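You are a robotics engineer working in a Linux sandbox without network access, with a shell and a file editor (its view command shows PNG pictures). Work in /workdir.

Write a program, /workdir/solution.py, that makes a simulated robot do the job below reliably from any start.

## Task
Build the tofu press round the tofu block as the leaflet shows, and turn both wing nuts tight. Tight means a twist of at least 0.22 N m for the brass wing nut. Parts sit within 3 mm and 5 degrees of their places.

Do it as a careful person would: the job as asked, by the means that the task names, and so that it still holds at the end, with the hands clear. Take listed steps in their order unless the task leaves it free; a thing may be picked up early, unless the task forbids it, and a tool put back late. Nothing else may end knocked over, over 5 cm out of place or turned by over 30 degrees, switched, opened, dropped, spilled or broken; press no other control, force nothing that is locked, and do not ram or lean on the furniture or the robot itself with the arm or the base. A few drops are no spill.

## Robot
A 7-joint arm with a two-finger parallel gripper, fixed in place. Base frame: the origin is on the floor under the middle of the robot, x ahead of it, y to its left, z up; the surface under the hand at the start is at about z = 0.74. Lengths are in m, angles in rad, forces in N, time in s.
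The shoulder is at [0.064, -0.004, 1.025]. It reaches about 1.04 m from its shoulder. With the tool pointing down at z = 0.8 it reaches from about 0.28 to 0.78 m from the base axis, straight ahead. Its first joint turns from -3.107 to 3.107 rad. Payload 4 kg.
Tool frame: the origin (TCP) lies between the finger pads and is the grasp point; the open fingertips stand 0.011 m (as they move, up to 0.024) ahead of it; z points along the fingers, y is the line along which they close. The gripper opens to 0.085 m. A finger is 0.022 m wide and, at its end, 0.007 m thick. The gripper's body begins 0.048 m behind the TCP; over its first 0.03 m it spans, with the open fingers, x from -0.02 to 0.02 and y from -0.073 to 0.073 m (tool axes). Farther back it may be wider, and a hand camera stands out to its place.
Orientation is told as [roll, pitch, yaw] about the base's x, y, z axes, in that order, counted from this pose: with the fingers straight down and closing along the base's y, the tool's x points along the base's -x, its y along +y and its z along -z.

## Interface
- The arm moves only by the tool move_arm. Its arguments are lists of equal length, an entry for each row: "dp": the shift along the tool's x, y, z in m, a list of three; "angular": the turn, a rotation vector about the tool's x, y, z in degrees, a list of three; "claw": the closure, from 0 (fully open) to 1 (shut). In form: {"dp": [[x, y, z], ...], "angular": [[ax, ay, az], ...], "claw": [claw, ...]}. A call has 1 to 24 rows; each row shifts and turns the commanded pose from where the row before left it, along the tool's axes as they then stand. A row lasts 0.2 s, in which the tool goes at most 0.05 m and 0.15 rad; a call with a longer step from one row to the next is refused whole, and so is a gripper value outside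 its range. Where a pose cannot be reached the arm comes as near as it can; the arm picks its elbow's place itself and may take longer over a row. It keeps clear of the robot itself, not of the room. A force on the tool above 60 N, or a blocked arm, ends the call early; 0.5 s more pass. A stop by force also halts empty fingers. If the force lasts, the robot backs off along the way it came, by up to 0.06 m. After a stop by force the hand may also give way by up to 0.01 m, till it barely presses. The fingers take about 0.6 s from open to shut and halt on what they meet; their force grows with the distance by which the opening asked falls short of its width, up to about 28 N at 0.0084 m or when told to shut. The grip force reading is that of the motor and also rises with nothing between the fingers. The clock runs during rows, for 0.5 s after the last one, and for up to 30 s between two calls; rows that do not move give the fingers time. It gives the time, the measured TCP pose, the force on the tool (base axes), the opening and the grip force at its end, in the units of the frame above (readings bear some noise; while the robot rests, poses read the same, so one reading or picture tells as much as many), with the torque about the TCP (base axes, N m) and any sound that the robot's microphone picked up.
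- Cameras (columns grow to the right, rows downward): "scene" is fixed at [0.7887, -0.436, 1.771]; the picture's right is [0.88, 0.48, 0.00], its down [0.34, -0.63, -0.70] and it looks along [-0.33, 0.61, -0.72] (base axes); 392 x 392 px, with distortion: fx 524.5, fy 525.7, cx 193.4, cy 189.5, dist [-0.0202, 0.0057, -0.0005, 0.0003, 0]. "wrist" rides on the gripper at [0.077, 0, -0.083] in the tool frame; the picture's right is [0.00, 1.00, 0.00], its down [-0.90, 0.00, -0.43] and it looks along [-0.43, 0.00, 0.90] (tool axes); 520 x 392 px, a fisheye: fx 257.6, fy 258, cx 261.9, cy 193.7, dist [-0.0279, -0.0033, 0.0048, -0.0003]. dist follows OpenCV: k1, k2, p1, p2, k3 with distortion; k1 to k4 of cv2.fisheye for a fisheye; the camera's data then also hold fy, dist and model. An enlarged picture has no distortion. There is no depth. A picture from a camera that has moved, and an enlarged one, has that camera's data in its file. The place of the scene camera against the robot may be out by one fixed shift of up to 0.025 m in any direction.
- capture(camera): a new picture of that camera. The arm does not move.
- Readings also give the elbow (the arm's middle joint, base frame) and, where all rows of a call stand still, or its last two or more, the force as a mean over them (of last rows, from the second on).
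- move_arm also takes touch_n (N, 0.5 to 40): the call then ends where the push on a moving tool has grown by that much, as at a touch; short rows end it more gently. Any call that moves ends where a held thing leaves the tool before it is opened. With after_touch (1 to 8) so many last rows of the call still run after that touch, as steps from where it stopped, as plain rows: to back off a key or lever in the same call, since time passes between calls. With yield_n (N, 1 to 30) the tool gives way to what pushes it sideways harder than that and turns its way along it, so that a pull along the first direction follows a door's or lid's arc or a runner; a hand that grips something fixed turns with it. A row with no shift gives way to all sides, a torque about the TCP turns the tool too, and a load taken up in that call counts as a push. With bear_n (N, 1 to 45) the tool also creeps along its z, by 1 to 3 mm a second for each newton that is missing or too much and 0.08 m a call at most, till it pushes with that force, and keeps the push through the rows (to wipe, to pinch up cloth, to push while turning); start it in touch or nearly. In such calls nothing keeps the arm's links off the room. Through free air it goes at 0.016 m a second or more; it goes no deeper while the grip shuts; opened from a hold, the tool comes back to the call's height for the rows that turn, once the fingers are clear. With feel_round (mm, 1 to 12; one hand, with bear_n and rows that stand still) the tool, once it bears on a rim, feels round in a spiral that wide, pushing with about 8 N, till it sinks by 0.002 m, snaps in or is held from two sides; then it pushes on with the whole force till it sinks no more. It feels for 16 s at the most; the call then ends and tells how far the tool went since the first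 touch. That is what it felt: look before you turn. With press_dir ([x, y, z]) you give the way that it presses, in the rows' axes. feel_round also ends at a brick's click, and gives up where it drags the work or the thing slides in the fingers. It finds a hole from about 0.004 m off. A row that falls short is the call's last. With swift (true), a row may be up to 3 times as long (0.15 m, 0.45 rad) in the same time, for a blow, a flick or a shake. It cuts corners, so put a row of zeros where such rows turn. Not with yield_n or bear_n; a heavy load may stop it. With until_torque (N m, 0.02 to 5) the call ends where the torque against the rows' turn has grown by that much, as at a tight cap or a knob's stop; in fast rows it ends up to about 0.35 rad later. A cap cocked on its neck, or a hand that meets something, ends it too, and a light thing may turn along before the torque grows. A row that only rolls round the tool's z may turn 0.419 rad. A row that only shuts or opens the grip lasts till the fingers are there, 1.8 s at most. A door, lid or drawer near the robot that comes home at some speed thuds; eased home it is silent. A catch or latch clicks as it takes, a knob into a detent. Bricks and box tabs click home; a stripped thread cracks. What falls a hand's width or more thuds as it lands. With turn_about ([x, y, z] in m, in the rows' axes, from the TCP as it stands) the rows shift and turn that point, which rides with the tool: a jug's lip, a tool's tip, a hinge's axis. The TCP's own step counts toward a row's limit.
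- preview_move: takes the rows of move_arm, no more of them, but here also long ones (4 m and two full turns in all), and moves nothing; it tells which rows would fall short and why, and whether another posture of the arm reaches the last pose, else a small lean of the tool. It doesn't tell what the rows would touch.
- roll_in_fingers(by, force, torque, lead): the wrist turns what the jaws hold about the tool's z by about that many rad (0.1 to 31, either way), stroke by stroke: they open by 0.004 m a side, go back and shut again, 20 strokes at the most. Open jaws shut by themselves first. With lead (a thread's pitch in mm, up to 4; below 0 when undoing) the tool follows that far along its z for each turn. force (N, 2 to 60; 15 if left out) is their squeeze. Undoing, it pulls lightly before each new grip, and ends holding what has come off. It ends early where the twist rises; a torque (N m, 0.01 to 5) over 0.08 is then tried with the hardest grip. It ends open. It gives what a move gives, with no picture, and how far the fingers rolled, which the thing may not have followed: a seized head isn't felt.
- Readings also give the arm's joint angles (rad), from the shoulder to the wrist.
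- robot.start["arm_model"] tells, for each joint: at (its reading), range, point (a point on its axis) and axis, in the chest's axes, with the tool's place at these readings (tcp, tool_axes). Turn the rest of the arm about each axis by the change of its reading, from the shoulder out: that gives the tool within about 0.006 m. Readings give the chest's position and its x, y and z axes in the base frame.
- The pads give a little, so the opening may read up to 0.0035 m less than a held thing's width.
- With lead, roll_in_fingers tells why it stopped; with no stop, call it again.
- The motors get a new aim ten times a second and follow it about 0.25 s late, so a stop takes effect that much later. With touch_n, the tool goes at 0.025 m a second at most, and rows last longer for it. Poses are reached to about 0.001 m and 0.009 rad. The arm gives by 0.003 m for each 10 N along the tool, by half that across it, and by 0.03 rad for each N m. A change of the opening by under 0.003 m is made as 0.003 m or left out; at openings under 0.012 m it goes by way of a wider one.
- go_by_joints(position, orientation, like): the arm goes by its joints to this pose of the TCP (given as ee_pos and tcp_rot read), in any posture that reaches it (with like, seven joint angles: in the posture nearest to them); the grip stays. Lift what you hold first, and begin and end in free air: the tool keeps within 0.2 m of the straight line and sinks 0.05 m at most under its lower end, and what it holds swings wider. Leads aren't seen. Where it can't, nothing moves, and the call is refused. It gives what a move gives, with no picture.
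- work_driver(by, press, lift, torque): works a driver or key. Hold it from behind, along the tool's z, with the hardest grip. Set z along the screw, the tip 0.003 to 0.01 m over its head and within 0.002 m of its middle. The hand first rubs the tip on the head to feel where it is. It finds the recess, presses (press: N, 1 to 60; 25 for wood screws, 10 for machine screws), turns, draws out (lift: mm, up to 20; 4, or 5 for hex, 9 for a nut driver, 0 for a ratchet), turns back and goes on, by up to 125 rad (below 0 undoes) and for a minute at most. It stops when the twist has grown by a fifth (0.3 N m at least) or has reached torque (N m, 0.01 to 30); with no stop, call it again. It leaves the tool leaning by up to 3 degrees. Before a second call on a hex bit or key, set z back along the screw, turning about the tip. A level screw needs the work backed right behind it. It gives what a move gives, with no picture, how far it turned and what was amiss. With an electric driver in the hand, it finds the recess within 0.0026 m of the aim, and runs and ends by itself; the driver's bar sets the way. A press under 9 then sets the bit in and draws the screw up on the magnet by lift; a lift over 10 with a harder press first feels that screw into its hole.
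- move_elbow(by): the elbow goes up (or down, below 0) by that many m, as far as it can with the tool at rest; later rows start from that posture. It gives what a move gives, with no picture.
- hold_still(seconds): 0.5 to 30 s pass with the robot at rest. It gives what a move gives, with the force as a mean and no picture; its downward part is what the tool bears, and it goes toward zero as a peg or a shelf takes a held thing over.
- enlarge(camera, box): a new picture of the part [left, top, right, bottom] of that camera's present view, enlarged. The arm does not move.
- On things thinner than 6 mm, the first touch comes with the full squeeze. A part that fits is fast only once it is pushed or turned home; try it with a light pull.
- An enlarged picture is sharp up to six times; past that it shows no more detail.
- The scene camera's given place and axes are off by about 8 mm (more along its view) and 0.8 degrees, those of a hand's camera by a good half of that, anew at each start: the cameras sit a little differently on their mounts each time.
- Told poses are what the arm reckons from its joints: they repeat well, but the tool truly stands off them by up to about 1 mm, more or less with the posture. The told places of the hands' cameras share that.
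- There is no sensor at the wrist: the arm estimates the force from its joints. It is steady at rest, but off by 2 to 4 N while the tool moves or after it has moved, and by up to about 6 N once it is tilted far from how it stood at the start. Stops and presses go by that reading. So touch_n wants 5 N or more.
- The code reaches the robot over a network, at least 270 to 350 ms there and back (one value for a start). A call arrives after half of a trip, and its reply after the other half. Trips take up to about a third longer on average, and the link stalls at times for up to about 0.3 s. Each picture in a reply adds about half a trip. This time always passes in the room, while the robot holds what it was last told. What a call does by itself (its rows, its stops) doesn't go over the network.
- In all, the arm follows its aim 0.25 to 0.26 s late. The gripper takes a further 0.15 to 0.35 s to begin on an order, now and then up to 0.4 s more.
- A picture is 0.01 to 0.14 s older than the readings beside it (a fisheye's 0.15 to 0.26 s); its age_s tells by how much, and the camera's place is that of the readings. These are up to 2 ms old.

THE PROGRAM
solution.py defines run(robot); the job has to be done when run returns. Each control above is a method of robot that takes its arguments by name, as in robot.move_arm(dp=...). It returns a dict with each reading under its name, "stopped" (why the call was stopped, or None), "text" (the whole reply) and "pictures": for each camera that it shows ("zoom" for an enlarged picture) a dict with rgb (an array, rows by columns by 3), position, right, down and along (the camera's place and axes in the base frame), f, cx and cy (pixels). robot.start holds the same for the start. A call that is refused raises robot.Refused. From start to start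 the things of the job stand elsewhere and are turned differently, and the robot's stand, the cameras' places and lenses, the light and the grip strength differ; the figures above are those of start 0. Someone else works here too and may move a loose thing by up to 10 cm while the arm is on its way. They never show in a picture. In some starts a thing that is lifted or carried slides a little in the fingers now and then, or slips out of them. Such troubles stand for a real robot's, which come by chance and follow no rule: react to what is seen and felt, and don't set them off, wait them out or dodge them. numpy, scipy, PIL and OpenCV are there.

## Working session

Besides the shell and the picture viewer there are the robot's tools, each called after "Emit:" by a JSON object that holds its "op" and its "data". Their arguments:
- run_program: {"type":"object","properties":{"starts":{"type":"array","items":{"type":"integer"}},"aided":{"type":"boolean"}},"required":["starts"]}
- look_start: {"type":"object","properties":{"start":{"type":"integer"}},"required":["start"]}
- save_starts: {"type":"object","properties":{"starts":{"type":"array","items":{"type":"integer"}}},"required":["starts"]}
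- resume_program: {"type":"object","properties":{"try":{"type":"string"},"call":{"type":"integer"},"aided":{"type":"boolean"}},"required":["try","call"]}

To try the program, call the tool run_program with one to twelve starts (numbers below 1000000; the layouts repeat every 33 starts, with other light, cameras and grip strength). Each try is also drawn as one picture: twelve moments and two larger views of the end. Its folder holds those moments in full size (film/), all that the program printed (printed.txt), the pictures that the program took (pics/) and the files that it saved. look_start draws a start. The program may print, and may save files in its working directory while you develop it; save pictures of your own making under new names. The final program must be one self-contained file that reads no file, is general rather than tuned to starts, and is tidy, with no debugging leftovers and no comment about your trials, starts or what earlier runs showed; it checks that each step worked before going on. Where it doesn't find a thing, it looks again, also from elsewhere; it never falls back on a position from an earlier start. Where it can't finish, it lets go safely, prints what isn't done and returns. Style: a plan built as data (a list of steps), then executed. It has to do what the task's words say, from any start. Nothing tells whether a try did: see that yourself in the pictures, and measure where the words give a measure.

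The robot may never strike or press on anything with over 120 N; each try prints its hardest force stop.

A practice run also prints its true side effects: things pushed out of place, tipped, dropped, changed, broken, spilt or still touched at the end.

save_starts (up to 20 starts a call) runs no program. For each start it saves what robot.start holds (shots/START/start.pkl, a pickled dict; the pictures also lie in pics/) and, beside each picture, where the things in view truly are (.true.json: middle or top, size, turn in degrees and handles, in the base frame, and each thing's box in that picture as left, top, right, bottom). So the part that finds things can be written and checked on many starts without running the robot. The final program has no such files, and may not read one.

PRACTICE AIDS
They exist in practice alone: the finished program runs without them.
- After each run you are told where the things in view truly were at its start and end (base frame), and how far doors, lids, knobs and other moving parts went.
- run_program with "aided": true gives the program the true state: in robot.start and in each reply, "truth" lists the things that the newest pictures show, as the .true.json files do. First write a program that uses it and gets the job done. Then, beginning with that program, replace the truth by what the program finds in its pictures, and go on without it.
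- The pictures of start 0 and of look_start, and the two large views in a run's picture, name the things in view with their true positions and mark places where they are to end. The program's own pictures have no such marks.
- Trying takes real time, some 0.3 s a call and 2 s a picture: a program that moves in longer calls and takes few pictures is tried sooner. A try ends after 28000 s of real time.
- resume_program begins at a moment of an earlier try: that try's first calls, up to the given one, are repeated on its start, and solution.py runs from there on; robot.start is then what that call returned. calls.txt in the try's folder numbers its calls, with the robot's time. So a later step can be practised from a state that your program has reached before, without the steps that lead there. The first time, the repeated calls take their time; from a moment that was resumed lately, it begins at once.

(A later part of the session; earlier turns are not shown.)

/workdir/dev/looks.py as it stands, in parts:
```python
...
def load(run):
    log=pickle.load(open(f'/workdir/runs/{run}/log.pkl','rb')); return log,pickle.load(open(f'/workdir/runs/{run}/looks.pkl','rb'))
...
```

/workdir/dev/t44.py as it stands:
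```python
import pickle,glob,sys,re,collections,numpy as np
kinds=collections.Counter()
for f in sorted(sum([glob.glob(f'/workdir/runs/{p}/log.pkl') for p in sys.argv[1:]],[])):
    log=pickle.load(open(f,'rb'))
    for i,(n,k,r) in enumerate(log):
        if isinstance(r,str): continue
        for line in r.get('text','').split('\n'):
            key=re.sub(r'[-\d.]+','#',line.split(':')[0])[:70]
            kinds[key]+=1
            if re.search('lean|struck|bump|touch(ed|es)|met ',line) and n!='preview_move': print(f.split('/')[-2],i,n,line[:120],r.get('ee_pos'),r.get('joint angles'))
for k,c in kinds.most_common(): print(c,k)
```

```bash
cd /workdir; python3 - <<'E'
import pickle,glob,numpy as np
for run,N in (('046_start31',9),('046_start22',8),('039_start25',8)):
    log=pickle.load(open(f'/workdir/runs/{run}/log.pkl','rb')); print(run)
    for i in range(0,N):
        n,k,r=log[i]
        if isinstance(r,str): print(i,n,r)
        elif 'ee_pos' in r: print(i,n,len(k.get('dp',[])),r['ee_pos'],np.round(np.degrees(r['tcp_rot'])),r['joint angles'],r['elbow'],(r['stopped'] or '')[:50],[l[:200] for l in r['text'].split('\n') if 'leant' in l or 'out of reach' in l])
for s in range(33):
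    st=pickle.load(open(f'/workdir/shots/{s}/start.pkl','rb'))
    if abs(st['joint angles'][2])>0.25 or st['joint angles'][0]>1.3: print(s,st['ee_pos'],st['joint angles'],st['elbow'])
E
python3 dev/t44.py '046*' | grep -i leant
```

```text
046_start31
0 start 0 [0.3761, -0.0184, 1.1528] [0. 0. 0.] [1.892, -0.574, 1.154, 1.538, 0.538, 1.82, 2.482] [0.1389, -0.209, 1.3809]  []
1 move_arm 1 [0.3761, -0.0186, 1.1528] [0. 0. 0.] [1.892, -0.574, 1.154, 1.538, 0.538, 1.82, 2.482] [0.1389, -0.209, 1.3809]  []
2 move_arm 22 [0.4152, 0.1435, 1.1548] [  16.  -25. -109.] [3.063, -0.515, 1.803, 1.337, 0.84, 2.053, 0.225] [0.2623, -0.0031, 1.3941]  []
3 move_arm 22 [0.4152, 0.1434, 1.1551] [  16.  -25. -109.] [3.063, -0.513, 1.805, 1.337, 0.84, 2.053, 0.227] [0.2623, -0.0031, 1.3941]  ['out of reach, approached as far as the arm can: row 1 (row 1: joint 1, 6 at its end (1 is at the shoulder); short by 0.014 m and 0.105 rad)']
4 move_arm 1 [0.4152, 0.1434, 1.155] [  16.  -25. -109.] [3.063, -0.513, 1.805, 1.337, 0.84, 2.053, 0.227] [0.2623, -0.0031, 1.3941]  []
5 move_arm 23 [0.4095, 0.2069, 1.1563] [  3. -14. -89.] [3.058, -0.63, 1.59, 1.22, 0.806, 2.047, 0.394] [0.303, -0.009, 1.369]  ['out of reach, approached as far as the arm can: row 7 (row 7: joint 1, 6 at its end (1 is at the shoulder); short by 0.008 m and 0.035 rad)']
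6 move_arm 1 [0.4095, 0.2066, 1.1563] [  3. -14. -89.] [3.056, -0.628, 1.59, 1.22, 0.806, 2.047, 0.393] [0.303, -0.009, 1.369]  []
7 move_arm 13 [0.4079, 0.209, 1.1559] [  4. -13. -92.] [3.058, -0.637, 1.571, 1.225, 0.813, 2.049, 0.33] [0.3051, -0.009, 1.3669]  ['out of reach, approached as far as the arm can: row 2 (row 2: joint 1, 6 at its end (1 is at the shoulder); short by 0.005 m and 0.052 rad)']
8 move_arm 1 [0.408, 0.2091, 1.1558] [  4. -13. -92.] [3.058, -0.637, 1.571, 1.225, 0.813, 2.049, 0.33] [0.3051, -0.009, 1.3669]  []
046_start22
0 start 0 [-0.0041, 0.3759, 1.1331] [0. 0. 0.] [1.738, 0.159, 0.002, 1.405, -0.002, 1.576, 1.407] [0.0541, 0.0659, 1.4401]  []
1 move_arm 1 [-0.0041, 0.3759, 1.1331] [0. 0. 0.] [1.738, 0.159, 0.002, 1.405, -0.002, 1.576, 1.407] [0.0541, 0.0659, 1.4401]  []
2 move_arm 19 [0.0532, 0.4104, 1.1421] [  6.  -3. -64.] [1.766, 0.239, 0.131, 1.281, 0.087, 1.637, 0.389] [0.046, 0.0998, 1.4329]  []
3 move_arm 19 [0.0535, 0.4104, 1.1426] [  6.  -3. -64.] [1.765, 0.239, 0.127, 1.281, 0.087, 1.637, 0.386] [0.046, 0.0998, 1.4329] stopped in row 2: the arm was blocked (arm near th []
4 move_arm 1 [0.0535, 0.4105, 1.1424] [  6.  -3. -64.] [1.765, 0.239, 0.127, 1.279, 0.087, 1.637, 0.386] [0.046, 0.0998, 1.4329]  []
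5 move_arm 15 [-0.0106, 0.4648, 1.1598] [-0. 20.  8.] [1.431, 0.426, -0.12, 1.014, -0.3, 1.766, 1.698] [0.0887, 0.171, 1.408]  []
6 move_arm 3 [-0.0106, 0.4647, 1.16] [-0. 20.  8.] [1.431, 0.426, -0.119, 1.014, -0.3, 1.765, 1.698] [0.0887, 0.171, 1.408]  []
039_start25
0 start 0 [0.3765, -0.0041, 1.1366] [0. 0. 0.] [1.909, -0.564, 1.176, 1.59, 0.525, 1.761, 2.456] [0.142, -0.204, 1.3839]  []
1 move_arm 1 [0.3765, -0.0043, 1.1366] [0. 0. 0.] [1.909, -0.562, 1.176, 1.59, 0.525, 1.761, 2.456] [0.142, -0.204, 1.3839]  []
2 move_arm 20 [0.4012, -0.0769, 1.1415] [-17. -28. -76.] [2.567, -0.323, 2.136, 1.475, 0.686, 1.887, 1.356] [0.1761, -0.057, 1.426]  []
3 move_arm 19 [0.4068, -0.1814, 1.1481] [  19.  -21. -170.] [2.494, -0.33, 2.478, 1.321, 0.611, 1.829, 0.304] [0.1761, -0.0669, 1.4241]  []
4 move_arm 19 [0.3788, -0.2925, 1.1545] [ 22.   9. 111.] [2.327, -0.375, 2.667, 1.173, 0.55, 1.803, -0.796] [0.176, -0.0981, 1.417]  []
5 move_arm 19 [0.3239, -0.3888, 1.1599] [ 0. 20. 34.] [2.054, -0.443, 2.621, 1.038, 0.555, 1.815, -1.84] [0.158, -0.1489, 1.406]  []
6 move_arm 3 [0.3238, -0.3888, 1.16] [ 0. 20. 34.] [2.054, -0.443, 2.621, 1.038, 0.555, 1.815, -1.84] [0.158, -0.1489, 1.406]  []
7 go_by_joints 0 [0.3242, -0.3887, 1.1601] [-0. 20. 34.] [-0.733, 0.41, 0.035, 1.033, 0.337, 1.756, -1.724] [0.181, -0.1162, 1.411]  []
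1 [0.4519, 0.083, 1.1184] [-0.557, 0.408, -1.18, 1.365, 0.377, 1.611, 2.566] [0.1919, -0.093, 1.4131]
2 [0.4701, 0.092, 1.0506] [-0.517, 0.506, -1.173, 1.496, 0.466, 1.447, 2.475] [0.2281, -0.106, 1.3959]
3 [0.4332, 0.1546, 1.0761] [-0.284, 0.36, -0.963, 1.482, 0.295, 1.452, 2.459] [0.1951, -0.0482, 1.421]
5 [0.4332, 0.155, 1.1088] [-0.164, 0.297, -0.773, 1.391, 0.206, 1.534, 2.548] [0.1761, -0.027, 1.4279]
6 [0.3765, 0.005, 1.1381] [-1.944, -0.459, -1.272, 1.536, -0.445, 1.731, -2.513] [0.121, 0.182, 1.3988]
8 [0.439, 0.2314, 1.138] [0.333, 0.333, -0.326, 1.176, 0.105, 1.644, 2.508] [0.1902, 0.0389, 1.423]
9 [0.4405, 0.2411, 1.1346] [0.358, 0.353, -0.325, 1.162, 0.11, 1.642, 2.485] [0.1959, 0.0448, 1.4199]
10 [0.4093, -0.2095, 1.0989] [-0.096, 0.239, 0.592, 1.447, -0.133, 1.496, -2.457] [0.162, -0.0159, 1.4331]
11 [0.0377, 0.3736, 1.104] [1.604, 0.15, -0.028, 1.508, 0.003, 1.487, 1.517] [0.063, 0.0629, 1.4411]
13 [0.3587, 0.1119, 1.1566] [-0.869, 0.264, -1.564, 1.464, 0.262, 1.674, 2.475] [0.1181, -0.087, 1.433]
15 [0.4295, 0.1638, 1.1092] [-0.077, 0.279, -0.674, 1.391, 0.173, 1.531, 2.557] [0.1719, -0.015, 1.4301]
16 [0.4159, -0.2216, 1.1492] [-0.295, 0.257, 0.374, 1.243, -0.093, 1.66, -2.491] [0.1621, -0.037, 1.431]
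17 [0.4184, 0.1914, 1.0651] [-0.056, 0.316, -0.747, 1.51, 0.215, 1.401, 2.44] [0.1859, -0.0142, 1.4258]
20 [0.4724, 0.2622, 1.0533] [0.368, 0.457, -0.323, 1.269, 0.143, 1.438, 2.463] [0.2331, 0.0611, 1.403]
21 [0.0821, 0.4524, 1.0518] [1.52, 0.349, 0.0, 1.41, 0.002, 1.381, 1.621] [0.0731, 0.143, 1.4201]
22 [-0.0041, 0.3759, 1.1331] [1.738, 0.159, 0.002, 1.405, -0.002, 1.576, 1.407] [0.0541, 0.0659, 1.4401]
23 [0.4506, -0.0927, 1.1043] [0.208, 0.222, 0.579, 1.449, -0.12, 1.506, -2.775] [0.155, 0.0142, 1.4339]
25 [0.3765, -0.0041, 1.1366] [1.909, -0.564, 1.176, 1.59, 0.525, 1.761, 2.456] [0.142, -0.204, 1.3839]
27 [0.4589, 0.0312, 1.1081] [-0.693, 0.407, -1.173, 1.4, 0.374, 1.576, 2.697] [0.1779, -0.1099, 1.4138]
28 [0.4247, 0.1758, 1.0524] [-0.108, 0.321, -0.757, 1.546, 0.223, 1.361, 2.473] [0.1871, -0.0211, 1.4249]
29 [0.4313, -0.1597, 1.1424] [-0.023, 0.223, 0.518, 1.318, -0.11, 1.628, -2.616] [0.1558, -0.008, 1.434]
31 [0.3761, -0.0184, 1.1528] [1.892, -0.574, 1.154, 1.538, 0.538, 1.82, 2.482] [0.1389, -0.209, 1.3809]
32 [0.3912, 0.1891, 1.1405] [0.18, 0.185, -0.424, 1.368, 0.077, 1.604, 2.546] [0.1349, 0.008, 1.439]
```

```bash
cd /workdir; ls; wc -l src/*.py; cat dev/build.sh; cat src/d_arm.py
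```

```text
__pycache__
dev
out
pics
runs
shots
solution.py
src
src_bak_036
src_bak_039
start0
   281 src/a_geom.py
   166 src/a_kinds.py
   251 src/b_vision.py
   299 src/c_find.py
   161 src/d_arm.py
   339 src/e_bench.py
   196 src/f_plan.py
   277 src/g_hands.py
   121 src/h_nuts.py
   125 src/i_job.py
  2216 total
#!/bin/bash
# usage: build.sh [experiment.py]  -> solution.py with harness
cd /workdir; cat src/*.py dev/harness.py dev/snap.py dev/state.py "$@" > solution.py; python3 -m py_compile solution.py


# ---------------------------------------------------------------- the arm

MOST_SWING = 1.5


class Kinematics:
    """The arm with its elbow up, as two links and a ball wrist. Past MOST_SWING it nears the robot's mast."""

    def __init__(self, start):
        model = start["arm_model"]
        points, axes = np.array(model["point"]), np.array(model["axis"])
        self.limits = np.array(model["range"])
        self.shoulder = np.array(start["chest position"]) + [*points[0, :2], points[1, 2]]
        self.upper = abs((points[3] - points[1]) @ axes[2])
        self.fore = abs((points[5] - points[3]) @ axes[4])
        self.hand = abs((np.array(model["tcp"]) - points[5]) @ axes[6])
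        self.near, self.far = self.span(self.limits[3, 1] - 0.06), self.span(0.25)

    def span(self, elbow):
        return np.sqrt(self.upper ** 2 + self.fore ** 2 + 2 * self.upper * self.fore * np.cos(elbow))

    def wrist(self, tool):
        return tool[..., :3, 3] - self.hand * tool[..., :3, 2] - self.shoulder

    def bends(self, wrist):
        """The shoulder's swing and lean and the elbow's angle that bring the wrist nearest to a place."""
        span = np.clip(norm(wrist), self.near, self.far)
        elbow = np.arccos((span ** 2 - self.upper ** 2 - self.fore ** 2) / (2 * self.upper * self.fore))
        lean = np.arctan2(norm(wrist[..., :2]), wrist[..., 2]) - np.arcsin(self.fore * np.sin(elbow) / span)
        return np.arctan2(wrist[..., 1], wrist[..., 0]), lean, elbow

    def joints(self, tool, like=(0, 0, 0, 0, 0, 0.15, 0)):
        """The joint angles for one tool pose or many, with the wrist bent as in `like`; NaN where out of reach."""
        wrist = self.wrist(tool)
        swing, lean, elbow = self.bends(wrist)
        side = np.stack([-np.sin(swing), np.cos(swing), 0 * swing], -1)
        along = np.stack([np.sin(lean + elbow) * np.cos(swing), np.sin(lean + elbow) * np.sin(swing),
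                          np.cos(lean + elbow)], -1)
        R = np.stack([np.cross(side, along), side, along], -2) @ tool[..., :3, :3]
        likeness = R[..., :2, 2] @ [np.cos(like[4]), -np.sin(like[4])] + 2 * (1 - R[..., 2, 2] ** 2) * np.sin(like[5])
        way = np.where(likeness > 0, 1, -1)
        q = np.stack([swing, lean, 0 * swing, elbow, -np.arctan2(way * R[..., 1, 2], way * R[..., 0, 2]),
                      way * np.arccos(np.clip(R[..., 2, 2], -1, 1)),
                      np.arctan2(way * R[..., 2, 1], way * R[..., 2, 0])], -1)
        free = ((q > self.limits[:, 0] + 0.05) & (q < self.limits[:, 1] - 0.05)).all(-1)
        free &= (abs(norm(wrist) - self.span(elbow)) < 1e-6) & (abs(q[..., 6]) < self.limits[6, 1] - 0.15)
        return np.where(free[..., None], q, np.nan)

    def overswing(self, tool):
        """How far past MOST_SWING the shoulder has to turn for a pose."""
        return np.maximum(self.bends(self.wrist(tool))[0] - MOST_SWING, 0)

    def reaches(self, tool):
        return np.isfinite(self.joints(tool)[..., 0])

    def tool(self, q):
        elbow = pose(self.shoulder) @ turn(z=q[0]) @ turn(y=q[1]) @ shift(z=self.upper) @ turn(y=q[3])
        return (elbow @ shift(z=self.fore) @ turn(z=-q[4]) @ turn(y=q[5]) @ turn(z=np.pi - q[6])
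                @ shift(z=self.hand))

    def tool_at(self, q, place):
        """The tool's pose at a place, with the wrist's joints as they are in q."""
        q = q.copy()
        for _ in range(10):
            tool = self.tool(q)
            tool[:3, 3] = place
            q[[0, 1, 3]] = (q[[0, 1, 3]] + self.bends(self.wrist(tool))) / 2
        return tool

    def within_reach(self, tool, radius=np.inf):
        """The pose, moved level towards or away from the shoulder as far as the arm needs."""
        wrist = self.wrist(tool)
        out = norm(wrist[..., :2])
        least, most = (np.sqrt(np.maximum(span ** 2 - wrist[..., 2] ** 2, 0.03)) for span in (self.near, self.far))
        moved = tool.copy()
        moved[..., :2, 3] += unit(wrist[..., :2]) * (np.clip(np.minimum(out, radius), least, most) - out)[..., None]
        return moved

    def tipped(self, tool, pivot, angle):
        """The pose, tipped about a point so that the wrist comes nearer to the shoulder."""
        axis = unit(np.cross(pivot - self.shoulder, UP))
        return shift(*pivot) @ turn(*axis * angle) @ shift(*-pivot) @ tool


def between(a, b, count):
    """Poses on the straight way from a to b, without a itself."""
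    move = twist(inv(a) @ b)
    return [a @ pose(move[:3] * t, move[3:] * t) for t in np.arange(1, count + 1) / count]


def row_count(a, b, step, angle):
    move = twist(inv(a) @ b)
    return max(1, int(np.ceil(max(norm(move[:3]) / step, norm(move[3:]) / angle))))


class Arm:
    """Moves and readings. Rows count from the commanded pose, `aim`, which the tool keeps near."""
    PLAY = np.r_[np.full(3, 0.5 * MM), np.full(3, 0.25 * DEG)]
    STILL = np.zeros(6)

    def __init__(self, robot):
        self.robot, self.kin, self.claw, self.dropped = robot, Kinematics(robot.start), 0.0, False
        self.read(robot.start)
        self.aim = self.tool

    def read(self, reply):
        self.tool = pose(reply["ee_pos"], Rotation.from_euler("xyz", reply["tcp_rot"]).as_rotvec()) @ DOWN
        self.opening, self.angles = reply["opening"], np.array(reply["joint angles"])
        self.force = np.array(reply.get("mean force", reply["wrist_force"]))
        self.torque = np.array(reply["wrist_torque"])
        self.stopped = reply["stopped"]
        self.dropped |= "left the tool" in (self.stopped or "")

    def send(self, rows, **options):
        """Runs rows given as twists; False if they were stopped early."""
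        for part in np.array_split(np.array(rows), -(-len(rows) // 24)):
            self.read(self.robot.move_arm(dp=part[:, :3].tolist(), angular=(part[:, 3:] / DEG).tolist(),
                                          claw=[self.claw] * len(part), **options))
            if self.stopped:
                self.aim = self.tool
                return False
            for row in part:
                self.aim = self.aim @ pose(row[:3], row[3:])
            if not options and (abs(twist(inv(self.tool) @ self.aim)) > 20 * self.PLAY).any():
                self.aim, self.stopped = self.tool, "it fell short of its aim"
                return False
        if not options:
            ahead = np.clip(twist(inv(self.tool) @ self.aim), -self.PLAY, self.PLAY)
            self.aim = self.tool @ pose(ahead[:3], ahead[3:])
        return True

    def follow(self, poses, step=0.03, angle=7 * DEG, **options):
        way = [self.aim]
        for goal in poses:
            way += between(way[-1], goal, row_count(way[-1], goal, step, angle))
        return self.send([twist(inv(a) @ b) for a, b in zip(way, way[1:])] + [self.STILL] * 2, **options)

    def rest(self, seconds=0.5):
        self.read(self.robot.hold_still(seconds=seconds))

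    def grip(self, opening, settle=False):
        self.claw = float(np.clip(1 - opening / WIDEST, 0, 1))
        self.send([self.STILL])
        for _ in range(4 * settle):
            self.rest(1.5)
            if abs(self.opening - opening) < 2 * MM:
                break
        self.dropped = False

    def take_posture(self, goal, joints):
        """Goes to a pose in free air by the joints, ending near the given ones."""
        try:
            self.read(self.robot.go_by_joints(
                position=goal[:3, 3].tolist(), like=joints.tolist(),
                orientation=Rotation.from_matrix((goal @ DOWN)[:3, :3]).as_euler("xyz").tolist()))
        except self.robot.Refused:
            return False
        self.aim = self.tool if self.stopped else goal
        return True
```

```bash
cd /workdir; cat src/e_bench.py
```

```text
# ---------------------------------------------------------------- looking and moving among the things

CLEAR_Z = TABLE_Z + 0.155


class Lost(Trouble):
    """A thing is not where it was thought to be."""

    def __init__(self, thing, how="is not where it was"):
        super().__init__(f"the {thing.name} {how}")
        self.thing = thing


class Bench:
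    """The robot at its table, and what it knows of the things there."""

    def __init__(self, robot):
        self.robot, self.arm = robot, Arm(robot)
        self.kin = self.arm.kin
        self.camera = Camera(robot.start["pictures"]["wrist"], self.arm.tool)
        self.things = [Thing(kind) for kind in SCENE for _ in range(kind.count)]
        self.bed, self.load, self.width = self.things[0], None, 0.0

    def where(self, thing):
        return self.arm.tool @ thing.pose if thing.held else thing.pose

    def outline(self, thing):
        return apply(self.where(thing), thing.shape.points)

    def wide_view(self):
        return View(self.robot.capture(camera="wrist")["pictures"]["wrist"], self.camera, self.arm.opening)

    def close_views(self, points, margin=8, most=3):
        """Enlarged pictures that together hold these points."""
        lens = self.camera.lens
        size = np.array(lens["rgb"].shape[1::-1])
        pixels = np.clip(to_pixels(lens, apply(inv(self.camera.at(self.arm.tool)), points)), 0, size)
        low, high = pixels.min(0) - margin, pixels.max(0) + margin
        count = int(np.clip(np.ceil((high - low).max() / max((high - low).min(), 150) - 0.15), 1, most))
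        half = np.clip(max((high - low).min(), (high - low).max() / count) / 2, 44, 130)
        slack = np.maximum((high - low) / 2 - half, 0) * (count > 1)
        views = []
        for t in np.linspace(-1, 1, count):
            middle = np.clip((low + high) / 2 + t * slack, half, size - half)
            reply = self.robot.enlarge(camera="wrist", box=[int(v) for v in np.r_[middle - half, middle + half]])
            views.append(View(reply["pictures"]["zoom"], self.camera, self.arm.opening))
        return views

    def viewpoints(self, spot, distances):
        """Poses from which the camera sees a spot from sides that differ as much as can be."""
        tools = np.array([turn(z=yaw) @ turn(x=aside) @ turn(y=ahead) @ DOWN for yaw, aside, ahead in itertools.product(
            np.arange(12) * 30 * DEG, np.array([0, 18, -18]) * DEG, np.array([14, -4]) * DEG)])
        eyes = tools @ self.camera.mount
        sights = unit(eyes[:, :3, :3] @ [0, -0.1, 1])
        traits, relief, chosen = np.c_[sights, 0.3 * eyes[:, :3, 0]], Relief(self.things, 0.02), {}
        for distance in distances:
            tools[:, :3, 3] = spot - distance * sights - eyes[:, :3, 3]
            poses = np.array([self.aloft(tool, 0.66) for tool in tools])
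            usable = (abs(self.kin.joints(poses)[:, 6]) < 2.7) & relief.clears(spread(poses, hand(WIDEST).corners))
            novelty = cdist(traits, traits[list(chosen)]).min(1) if chosen else -sights[:, 2]
            tolls = 10 * (norm((poses - tools)[:, :2, 3]) + self.kin.overswing(poses))
            best = np.argmax(np.where(usable, novelty - tolls, -np.inf))
            chosen[best] = poses[best]
        return sorted(chosen.values(), key=lambda tool: self.kin.joints(tool)[6])

    def corners(self):
        """The corners of the hand and of its load, in the tool frame."""
        load = [apply(self.load.pose, self.load.shape.corners)] if self.load else []
        return np.vstack([hand(self.arm.opening).corners] + load)

    def lowest(self, tool):
        return apply(tool, self.corners())[:, 2].min()

    def ceiling(self):
        """A height at which the hand and its load pass over all parts."""
        tops = [apply(t.pose, t.shape.corners)[:, 2].max() for t in self.things
                if t.kind.grips and t.pose is not None and not t.held]
        return max(CLEAR_Z, max(tops, default=0) + 0.02)

    def aloft(self, tool, radius=np.inf, height=None):
        return self.kin.within_reach(lifted(tool, max(0, (height or self.ceiling()) - self.lowest(tool))), radius)

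    def fingers_empty(self):
        return self.arm.dropped or self.arm.opening < self.width - 8 * MM

    def check_load(self):
        if self.load and self.fingers_empty():
            raise Trouble(f"the {self.load.name} slipped out of the fingers")

    def move(self, *poses, **options):
        finished = self.arm.follow(poses, **options)
        self.check_load()
        if not finished:
            raise Trouble("the arm was stopped: " + self.arm.stopped)

    def lower(self, *poses, push=9):
        """Goes gently through the poses; tells how far above the last something stopped the hand."""
        finished = self.arm.follow(poses, step=4 * MM, touch_n=push)
        self.check_load()
        if not finished: note("  lower stopped", self.arm.stopped, self.arm.force, tw(inv(poses[-1]) @ self.arm.tool))
        return 0.0 if finished else self.arm.tool[2, 3] - poses[-1][2, 3]

    def rise(self, height, way=UP):
        first = shift(*way * min(height, 0.03)) @ self.arm.aim
        self.move(self.kin.within_reach(first), self.kin.within_reach(lifted(first, max(height - 0.03, 0))), step=0.012)

    def ready(self, opening):
        """Rises clear of all things, and only then sets the empty fingers."""
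        if self.lowest(self.arm.tool) < self.ceiling() - 5 * MM:
            self.move(self.aloft(self.arm.aim))
        self.arm.grip(opening)

    def posture(self, goal, height):
        """The joint angles at a height over a goal, from which the arm can go straight down to it."""
        above, below = self.aloft(goal, height=height), self.kin.joints(self.kin.within_reach(goal))
        for joints in (self.kin.joints(above, np.nan_to_num(below)), self.kin.joints(above), below):
            if np.isfinite(joints[0]):
                return joints
        raise Trouble("a pose is out of reach")

    def route(self, goal, height):
        """Poses at a height that turn as the joints would, while the TCP goes on an arc round the shoulder."""
        start, end = (self.aloft(tool, height=height) for tool in (self.arm.tool, goal))
        first, last = self.kin.joints(start, self.arm.angles), self.posture(goal, height)
        if np.isnan(first[0]):
            first = self.arm.angles * [1, 1, 0, 1, 1, 1, 1]
        (x, y, z), way = (np.array([start, end])[:, :3, 3] - self.kin.shoulder).T, []
        count = int(np.ceil(max(abs(last - first).max() / 0.12, norm(end[:3, 3] - start[:3, 3]) / 0.03)))
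        for t in np.arange(1, count) / count:
            radius, swing, rise = np.array([np.hypot(x, y), np.unwrap(np.arctan2(y, x)), z]) @ [1 - t, t]
            limit = 0.58 + 0.2 * abs(2 * t - 1) ** 3
            place = self.kin.shoulder + apply(turn(z=swing), [min(radius, limit), 0, rise])
            way.append(self.aloft(self.kin.tool_at(first + (last - first) * t, place), limit, height))
        return [start] + way + [end]

    def carrying_height(self, goal):
        """The least height at which a load passes over all that stands, or may be put, near its way."""
        solid = np.vstack([self.corners(), hand(self.width).points[::12], apply(self.load.pose, self.load.shape.points[::4])])
        points = spread(np.array(self.route(goal, TABLE_Z + 0.03)), solid)
        rise, height = (points[..., 2] - points[..., 2].min(1, keepdims=True)).ravel(), TABLE_Z
        for thing in self.things:
            if thing.pose is None:
                return self.ceiling()
            if thing is not self.load:
                outline = self.outline(thing)[::4]
                berth = 0.11 if thing.kind.grips and not thing.seat else 0.04
                near = cdist(points[..., :2].reshape(-1, 2), outline[:, :2]).min(1) < berth
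                height = max(height, outline[:, 2].max() - rise[near].min(initial=np.inf))
        return min(height + 0.03, self.ceiling())

    def travel(self, goal):
        """Rises above the things, swings round and comes down to the goal."""
        height = self.carrying_height(goal) if self.load else self.ceiling()
        self.move(*self.route(goal, height), step=0.04)
        if abs(self.arm.angles - self.posture(goal, height)).max() > 0.3:
            note("  posture", self.arm.angles, self.posture(goal, height))
            self.move(self.aloft(self.arm.aim))
            if not self.arm.take_posture(self.aloft(goal), self.posture(goal, self.ceiling())):
                self.move(self.aloft(goal))
            self.check_load()
        self.move(self.kin.within_reach(goal))


CLEAR, SURE, ABSENT = 1.45, 1.2, 0.45


class Lookout(Bench):
    """Finds the things, and finds them again when they have moved."""

    def __init__(self, robot):
        super().__init__(robot)
        scene = robot.start["pictures"]["scene"]
        eye, along = np.array(scene["position"]), np.array(scene["along"])
        x, y = (eye + along * (TABLE_Z - eye[2]) / along[2] - self.kin.shoulder)[:2]
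        self.ahead = shift(*self.kin.shoulder[:2]) @ turn(z=np.arctan2(y, x))
        self.random, self.surveys = np.random.default_rng(0), 0
        self.tint = self.spots = self.rim = None

    def missing(self):
        return [t for t in self.things if t.pose is None]

    def views_round(self, spot, distances, radius):
        """Wide views and close views of a spot, from several sides."""
        wide, close = [], []
        self.ready(WIDEST)
        for tool in self.viewpoints(spot, distances):
            self.travel(tool)
            wide.append(self.wide_view())
            close += self.close_views(spot + np.c_[circle(0, 0, radius, 8), np.zeros(8)], 0, 1)
        return wide, close

    def views_of_table(self):
        """Wide views from an arc over the table; every other time the camera faces the other way."""
        side, views = (-1) ** self.surveys, []
        self.surveys += 1
        self.ready(WIDEST)
        middle = shift(0.47, 0, TABLE_Z + 0.42) @ turn(z=side * np.pi / 2) @ turn(y=20 * DEG) @ DOWN
        leftmost = 60 * DEG - self.kin.overswing(self.ahead @ turn(z=60 * DEG) @ middle)
        tools = [self.ahead @ turn(z=swing) @ middle for swing in np.linspace(-60 * DEG, leftmost, 6)]
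        for tool in min(tools, tools[::-1], key=lambda way: norm((way[0] - self.arm.tool)[:3, 3])):
            self.travel(tool)
            views.append(self.wide_view())
        return views

    def find(self, things, views, spots, tumbled=False, hints=()):
        """Finds things in views, the clear ones first, so that a doubtful one does not take another's place."""
        overheads = [Overhead(view, self.tint) for view in views if things]
        for least in (CLEAR, CLEAR, SURE) if len(things) > 1 else (SURE,):
            for thing in things:
                near = spots[norm(spots[:, :2]) < (1.1 if thing.kind is LEAFLET_STAND else 0.9)]
                merit = locate(thing, overheads, self.things, near, self.random, tumbled,
                               [hints[thing]] if thing in hints else [])
                note("  found", thing.name, merit, least, tw(thing.pose))
                if merit < least:
                    thing.pose = None
            things = [t for t in things if t.pose is None]

    def survey(self):
        """Makes out the table, measures the camera's error on the bed, and finds all things."""
        views = self.views_of_table()
        view, middle = views[len(views) // 2], square(apply(self.ahead, [0.48, 0, 0]), 0.2, 40).reshape(-1, 3)
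        samples = tints(view.sample(view.rgb, view.pixels(middle[view.sees(middle)])))
        self.tint = table_tint(samples, np.median(samples, axis=0))
        spots = square((0, 0), 1.1, 551).reshape(-1, 3)
        self.spots = spots[inside(table_rim([Overhead(view, self.tint) for view in views]), spots) > 0]
        for thing in self.things:
            thing.pose = None
        locate(self.bed, [Overhead(view, self.tint) for view in views], self.things, self.spots, self.random)
        self.find([t for t in self.things if t.kind is LEAFLET_STAND], views, self.spots)
        wide, close = self.views_round(self.bed.pose[:3, 3] + 0.03 * UP, (0.27, 0.42, 0.3, 0.34, 0.3), 0.125)
        calibrate(close + views, self.bed, [self.bed])
        self.find(self.missing(), views + wide, self.spots)
        parts = [t for t in self.things if t.pose is not None and (t.kind.grips or t is self.bed)]
        fit(close + views + wide, {t: in_plane(t.pose[2, :3], 3, 0.2, 3, 0.1) for t in parts}, self.things, CAMERA_PLAY)
        self.rim = ConvexHull(np.vstack([apply(t.pose, t.shape.corners)[:, :2] for t in parts])).equations
        note("  survey", snap(views, self.things, self.things), tw(self.camera.error))

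    def carry_along(self, before):
        """Moves what is built on the bed by as much as the bed's pose has changed."""
        if abs(wrap(heading(self.bed.pose) - heading(before))) > np.pi / 2:
            self.bed.pose = self.bed.pose @ HALF_TURN
        for thing in self.things:
            if thing.seat:
                thing.pose = self.bed.pose @ inv(before) @ thing.pose

    def sits_in(self, part, seat):
        """Whether a part is in a seat, as nearly as the job needs."""
        return any((abs(misfit(part.shape, self.where(part), self.bed.pose @ place)) < seat.slack).all()
                   for place in seat.places)

    def exposure(self, thing, views):
        """How much of a thing's outline the views show."""
        shown, whole = (sum(e.lengths[e.outline].sum() for e in visible_edges(views, thing, things, MM))
                        for things in (self.things, [thing]))
        return shown / max(whole, len(views) * norm(thing.shape.size))

    def confirm(self, thing, views):
        """Whether a loose thing still is about where it was."""
        before = thing.pose
        share = fit(views, {thing: in_plane(before[2, :3], 2, 0.3, 2, 0.1)}, self.things, reaches=WIDE_REACH)[thing][0]
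        note("  confirm", thing.name, share, tw(inv(before) @ thing.pose))
        if thing is self.bed:
            self.carry_along(before)
        return share > (FOUND if thing.kind.grips else 0.4)

    def locked(self, part):
        """Whether a fitted part is held in its seat by another one that lies over it."""
        raised = self.outline(part) + 6 * MM * UP
        return any(other.shape.distance(apply(inv(other.pose), raised)).min() < -1.5 * MM
                   for other in self.things if other.seat and other is not part)

    def check_seat(self, part, views, spots):
        """Takes a fitted part for loose again if it is missing from its seat, or clearly better seen out of it."""
        x, y, z, roll, pitch, yaw = np.diag(sigmas(6, 6, 7, 8, 5, 20 if part.kind is WING_NUT else 6))
        before, margin, results = part.pose, 0.06 / self.exposure(part, views), []

        def weigh(play):
            share = fit(views, {part: play}, self.things)[part][0]
            results.append((share - margin * (not self.sits_in(part, part.seat)), part.pose))

        weigh(sigmas(0.5, 0.5, 0.2, 0.15, 0.15, 0.3))
        for directions in ([z, pitch], [z, roll, y], [x, y, yaw]):
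            part.pose = before
            sweep(views, part, self.things, directions)
            weigh(sigmas(1.5, 1.5, 1.5, 2, 2, 2))
        if max(share for share, _ in results) < FOUND:
            self.find([part], views, spots, True)
            if part.pose is not None:
                weigh(sigmas(1.5, 1.5, 1.5, 2, 2, 2))
        share, part.pose = max(results, key=lambda result: result[0])
        note("  seated", part.name, margin, np.array([r[0] for r in results]), tw(inv(self.bed.pose) @ part.pose))
        if share < ABSENT:
            part.pose = part.seat = None
        elif not self.sits_in(part, part.seat):
            part.seat = None
        elif part.kind is not WING_NUT:
            part.pose = before

    def review(self, spot, distances=(0.33, 0.3, 0.33, 0.3), suspect=None):
        """Looks at a place from several sides and brings the poses of the things there up to date."""
        wide, close = self.views_round(np.r_[spot[:2], TABLE_Z + 0.04], distances, 0.1)
        views, near = wide + close, self.spots[norm(self.spots[:, :2] - spot[:2]) < 0.26]
        self.find(self.missing(), views, near, True)
        doubted = {}
        for thing in self.things:
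            if thing.pose is None or norm(thing.middle[:2] - spot[:2]) > 0.22 or self.exposure(thing, views) < 0.3:
                continue
            before = thing.pose
            if thing.seat:
                if not self.locked(thing):
                    self.check_seat(thing, views, near)
            elif thing is self.bed and not self.confirm(thing, views):
                self.find([thing], views, near, hints={thing: before})
                thing.pose = before if thing.pose is None else thing.pose
                self.carry_along(before)
            elif thing is not self.bed and (suspect and thing.resembles(suspect) or not self.confirm(thing, views)):
                doubted[thing] = before
        for thing in doubted:
            thing.pose = None
        if doubted:
            self.find(self.missing(), views, near, True, doubted)
        for thing, before in doubted.items():
            if thing.pose is None and not thing.kind.grips:
                thing.pose = before
        note("  review", snap(wide[:1] + close, self.things, self.things))

    def find_missing(self):
        """Looks over the whole table for what is missing, and then closely at whatever seems to be it."""
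        missing = self.missing()
        if missing:
            views = self.views_of_table()
            overheads = [Overhead(view, self.tint) for view in views]
            for thing in missing:
                if thing.pose is None:
                    locate(thing, overheads, self.things, self.spots[norm(self.spots[:, :2]) < 0.9], self.random, True)
                    spot, thing.pose = thing.middle, None
                    self.review(spot)
```

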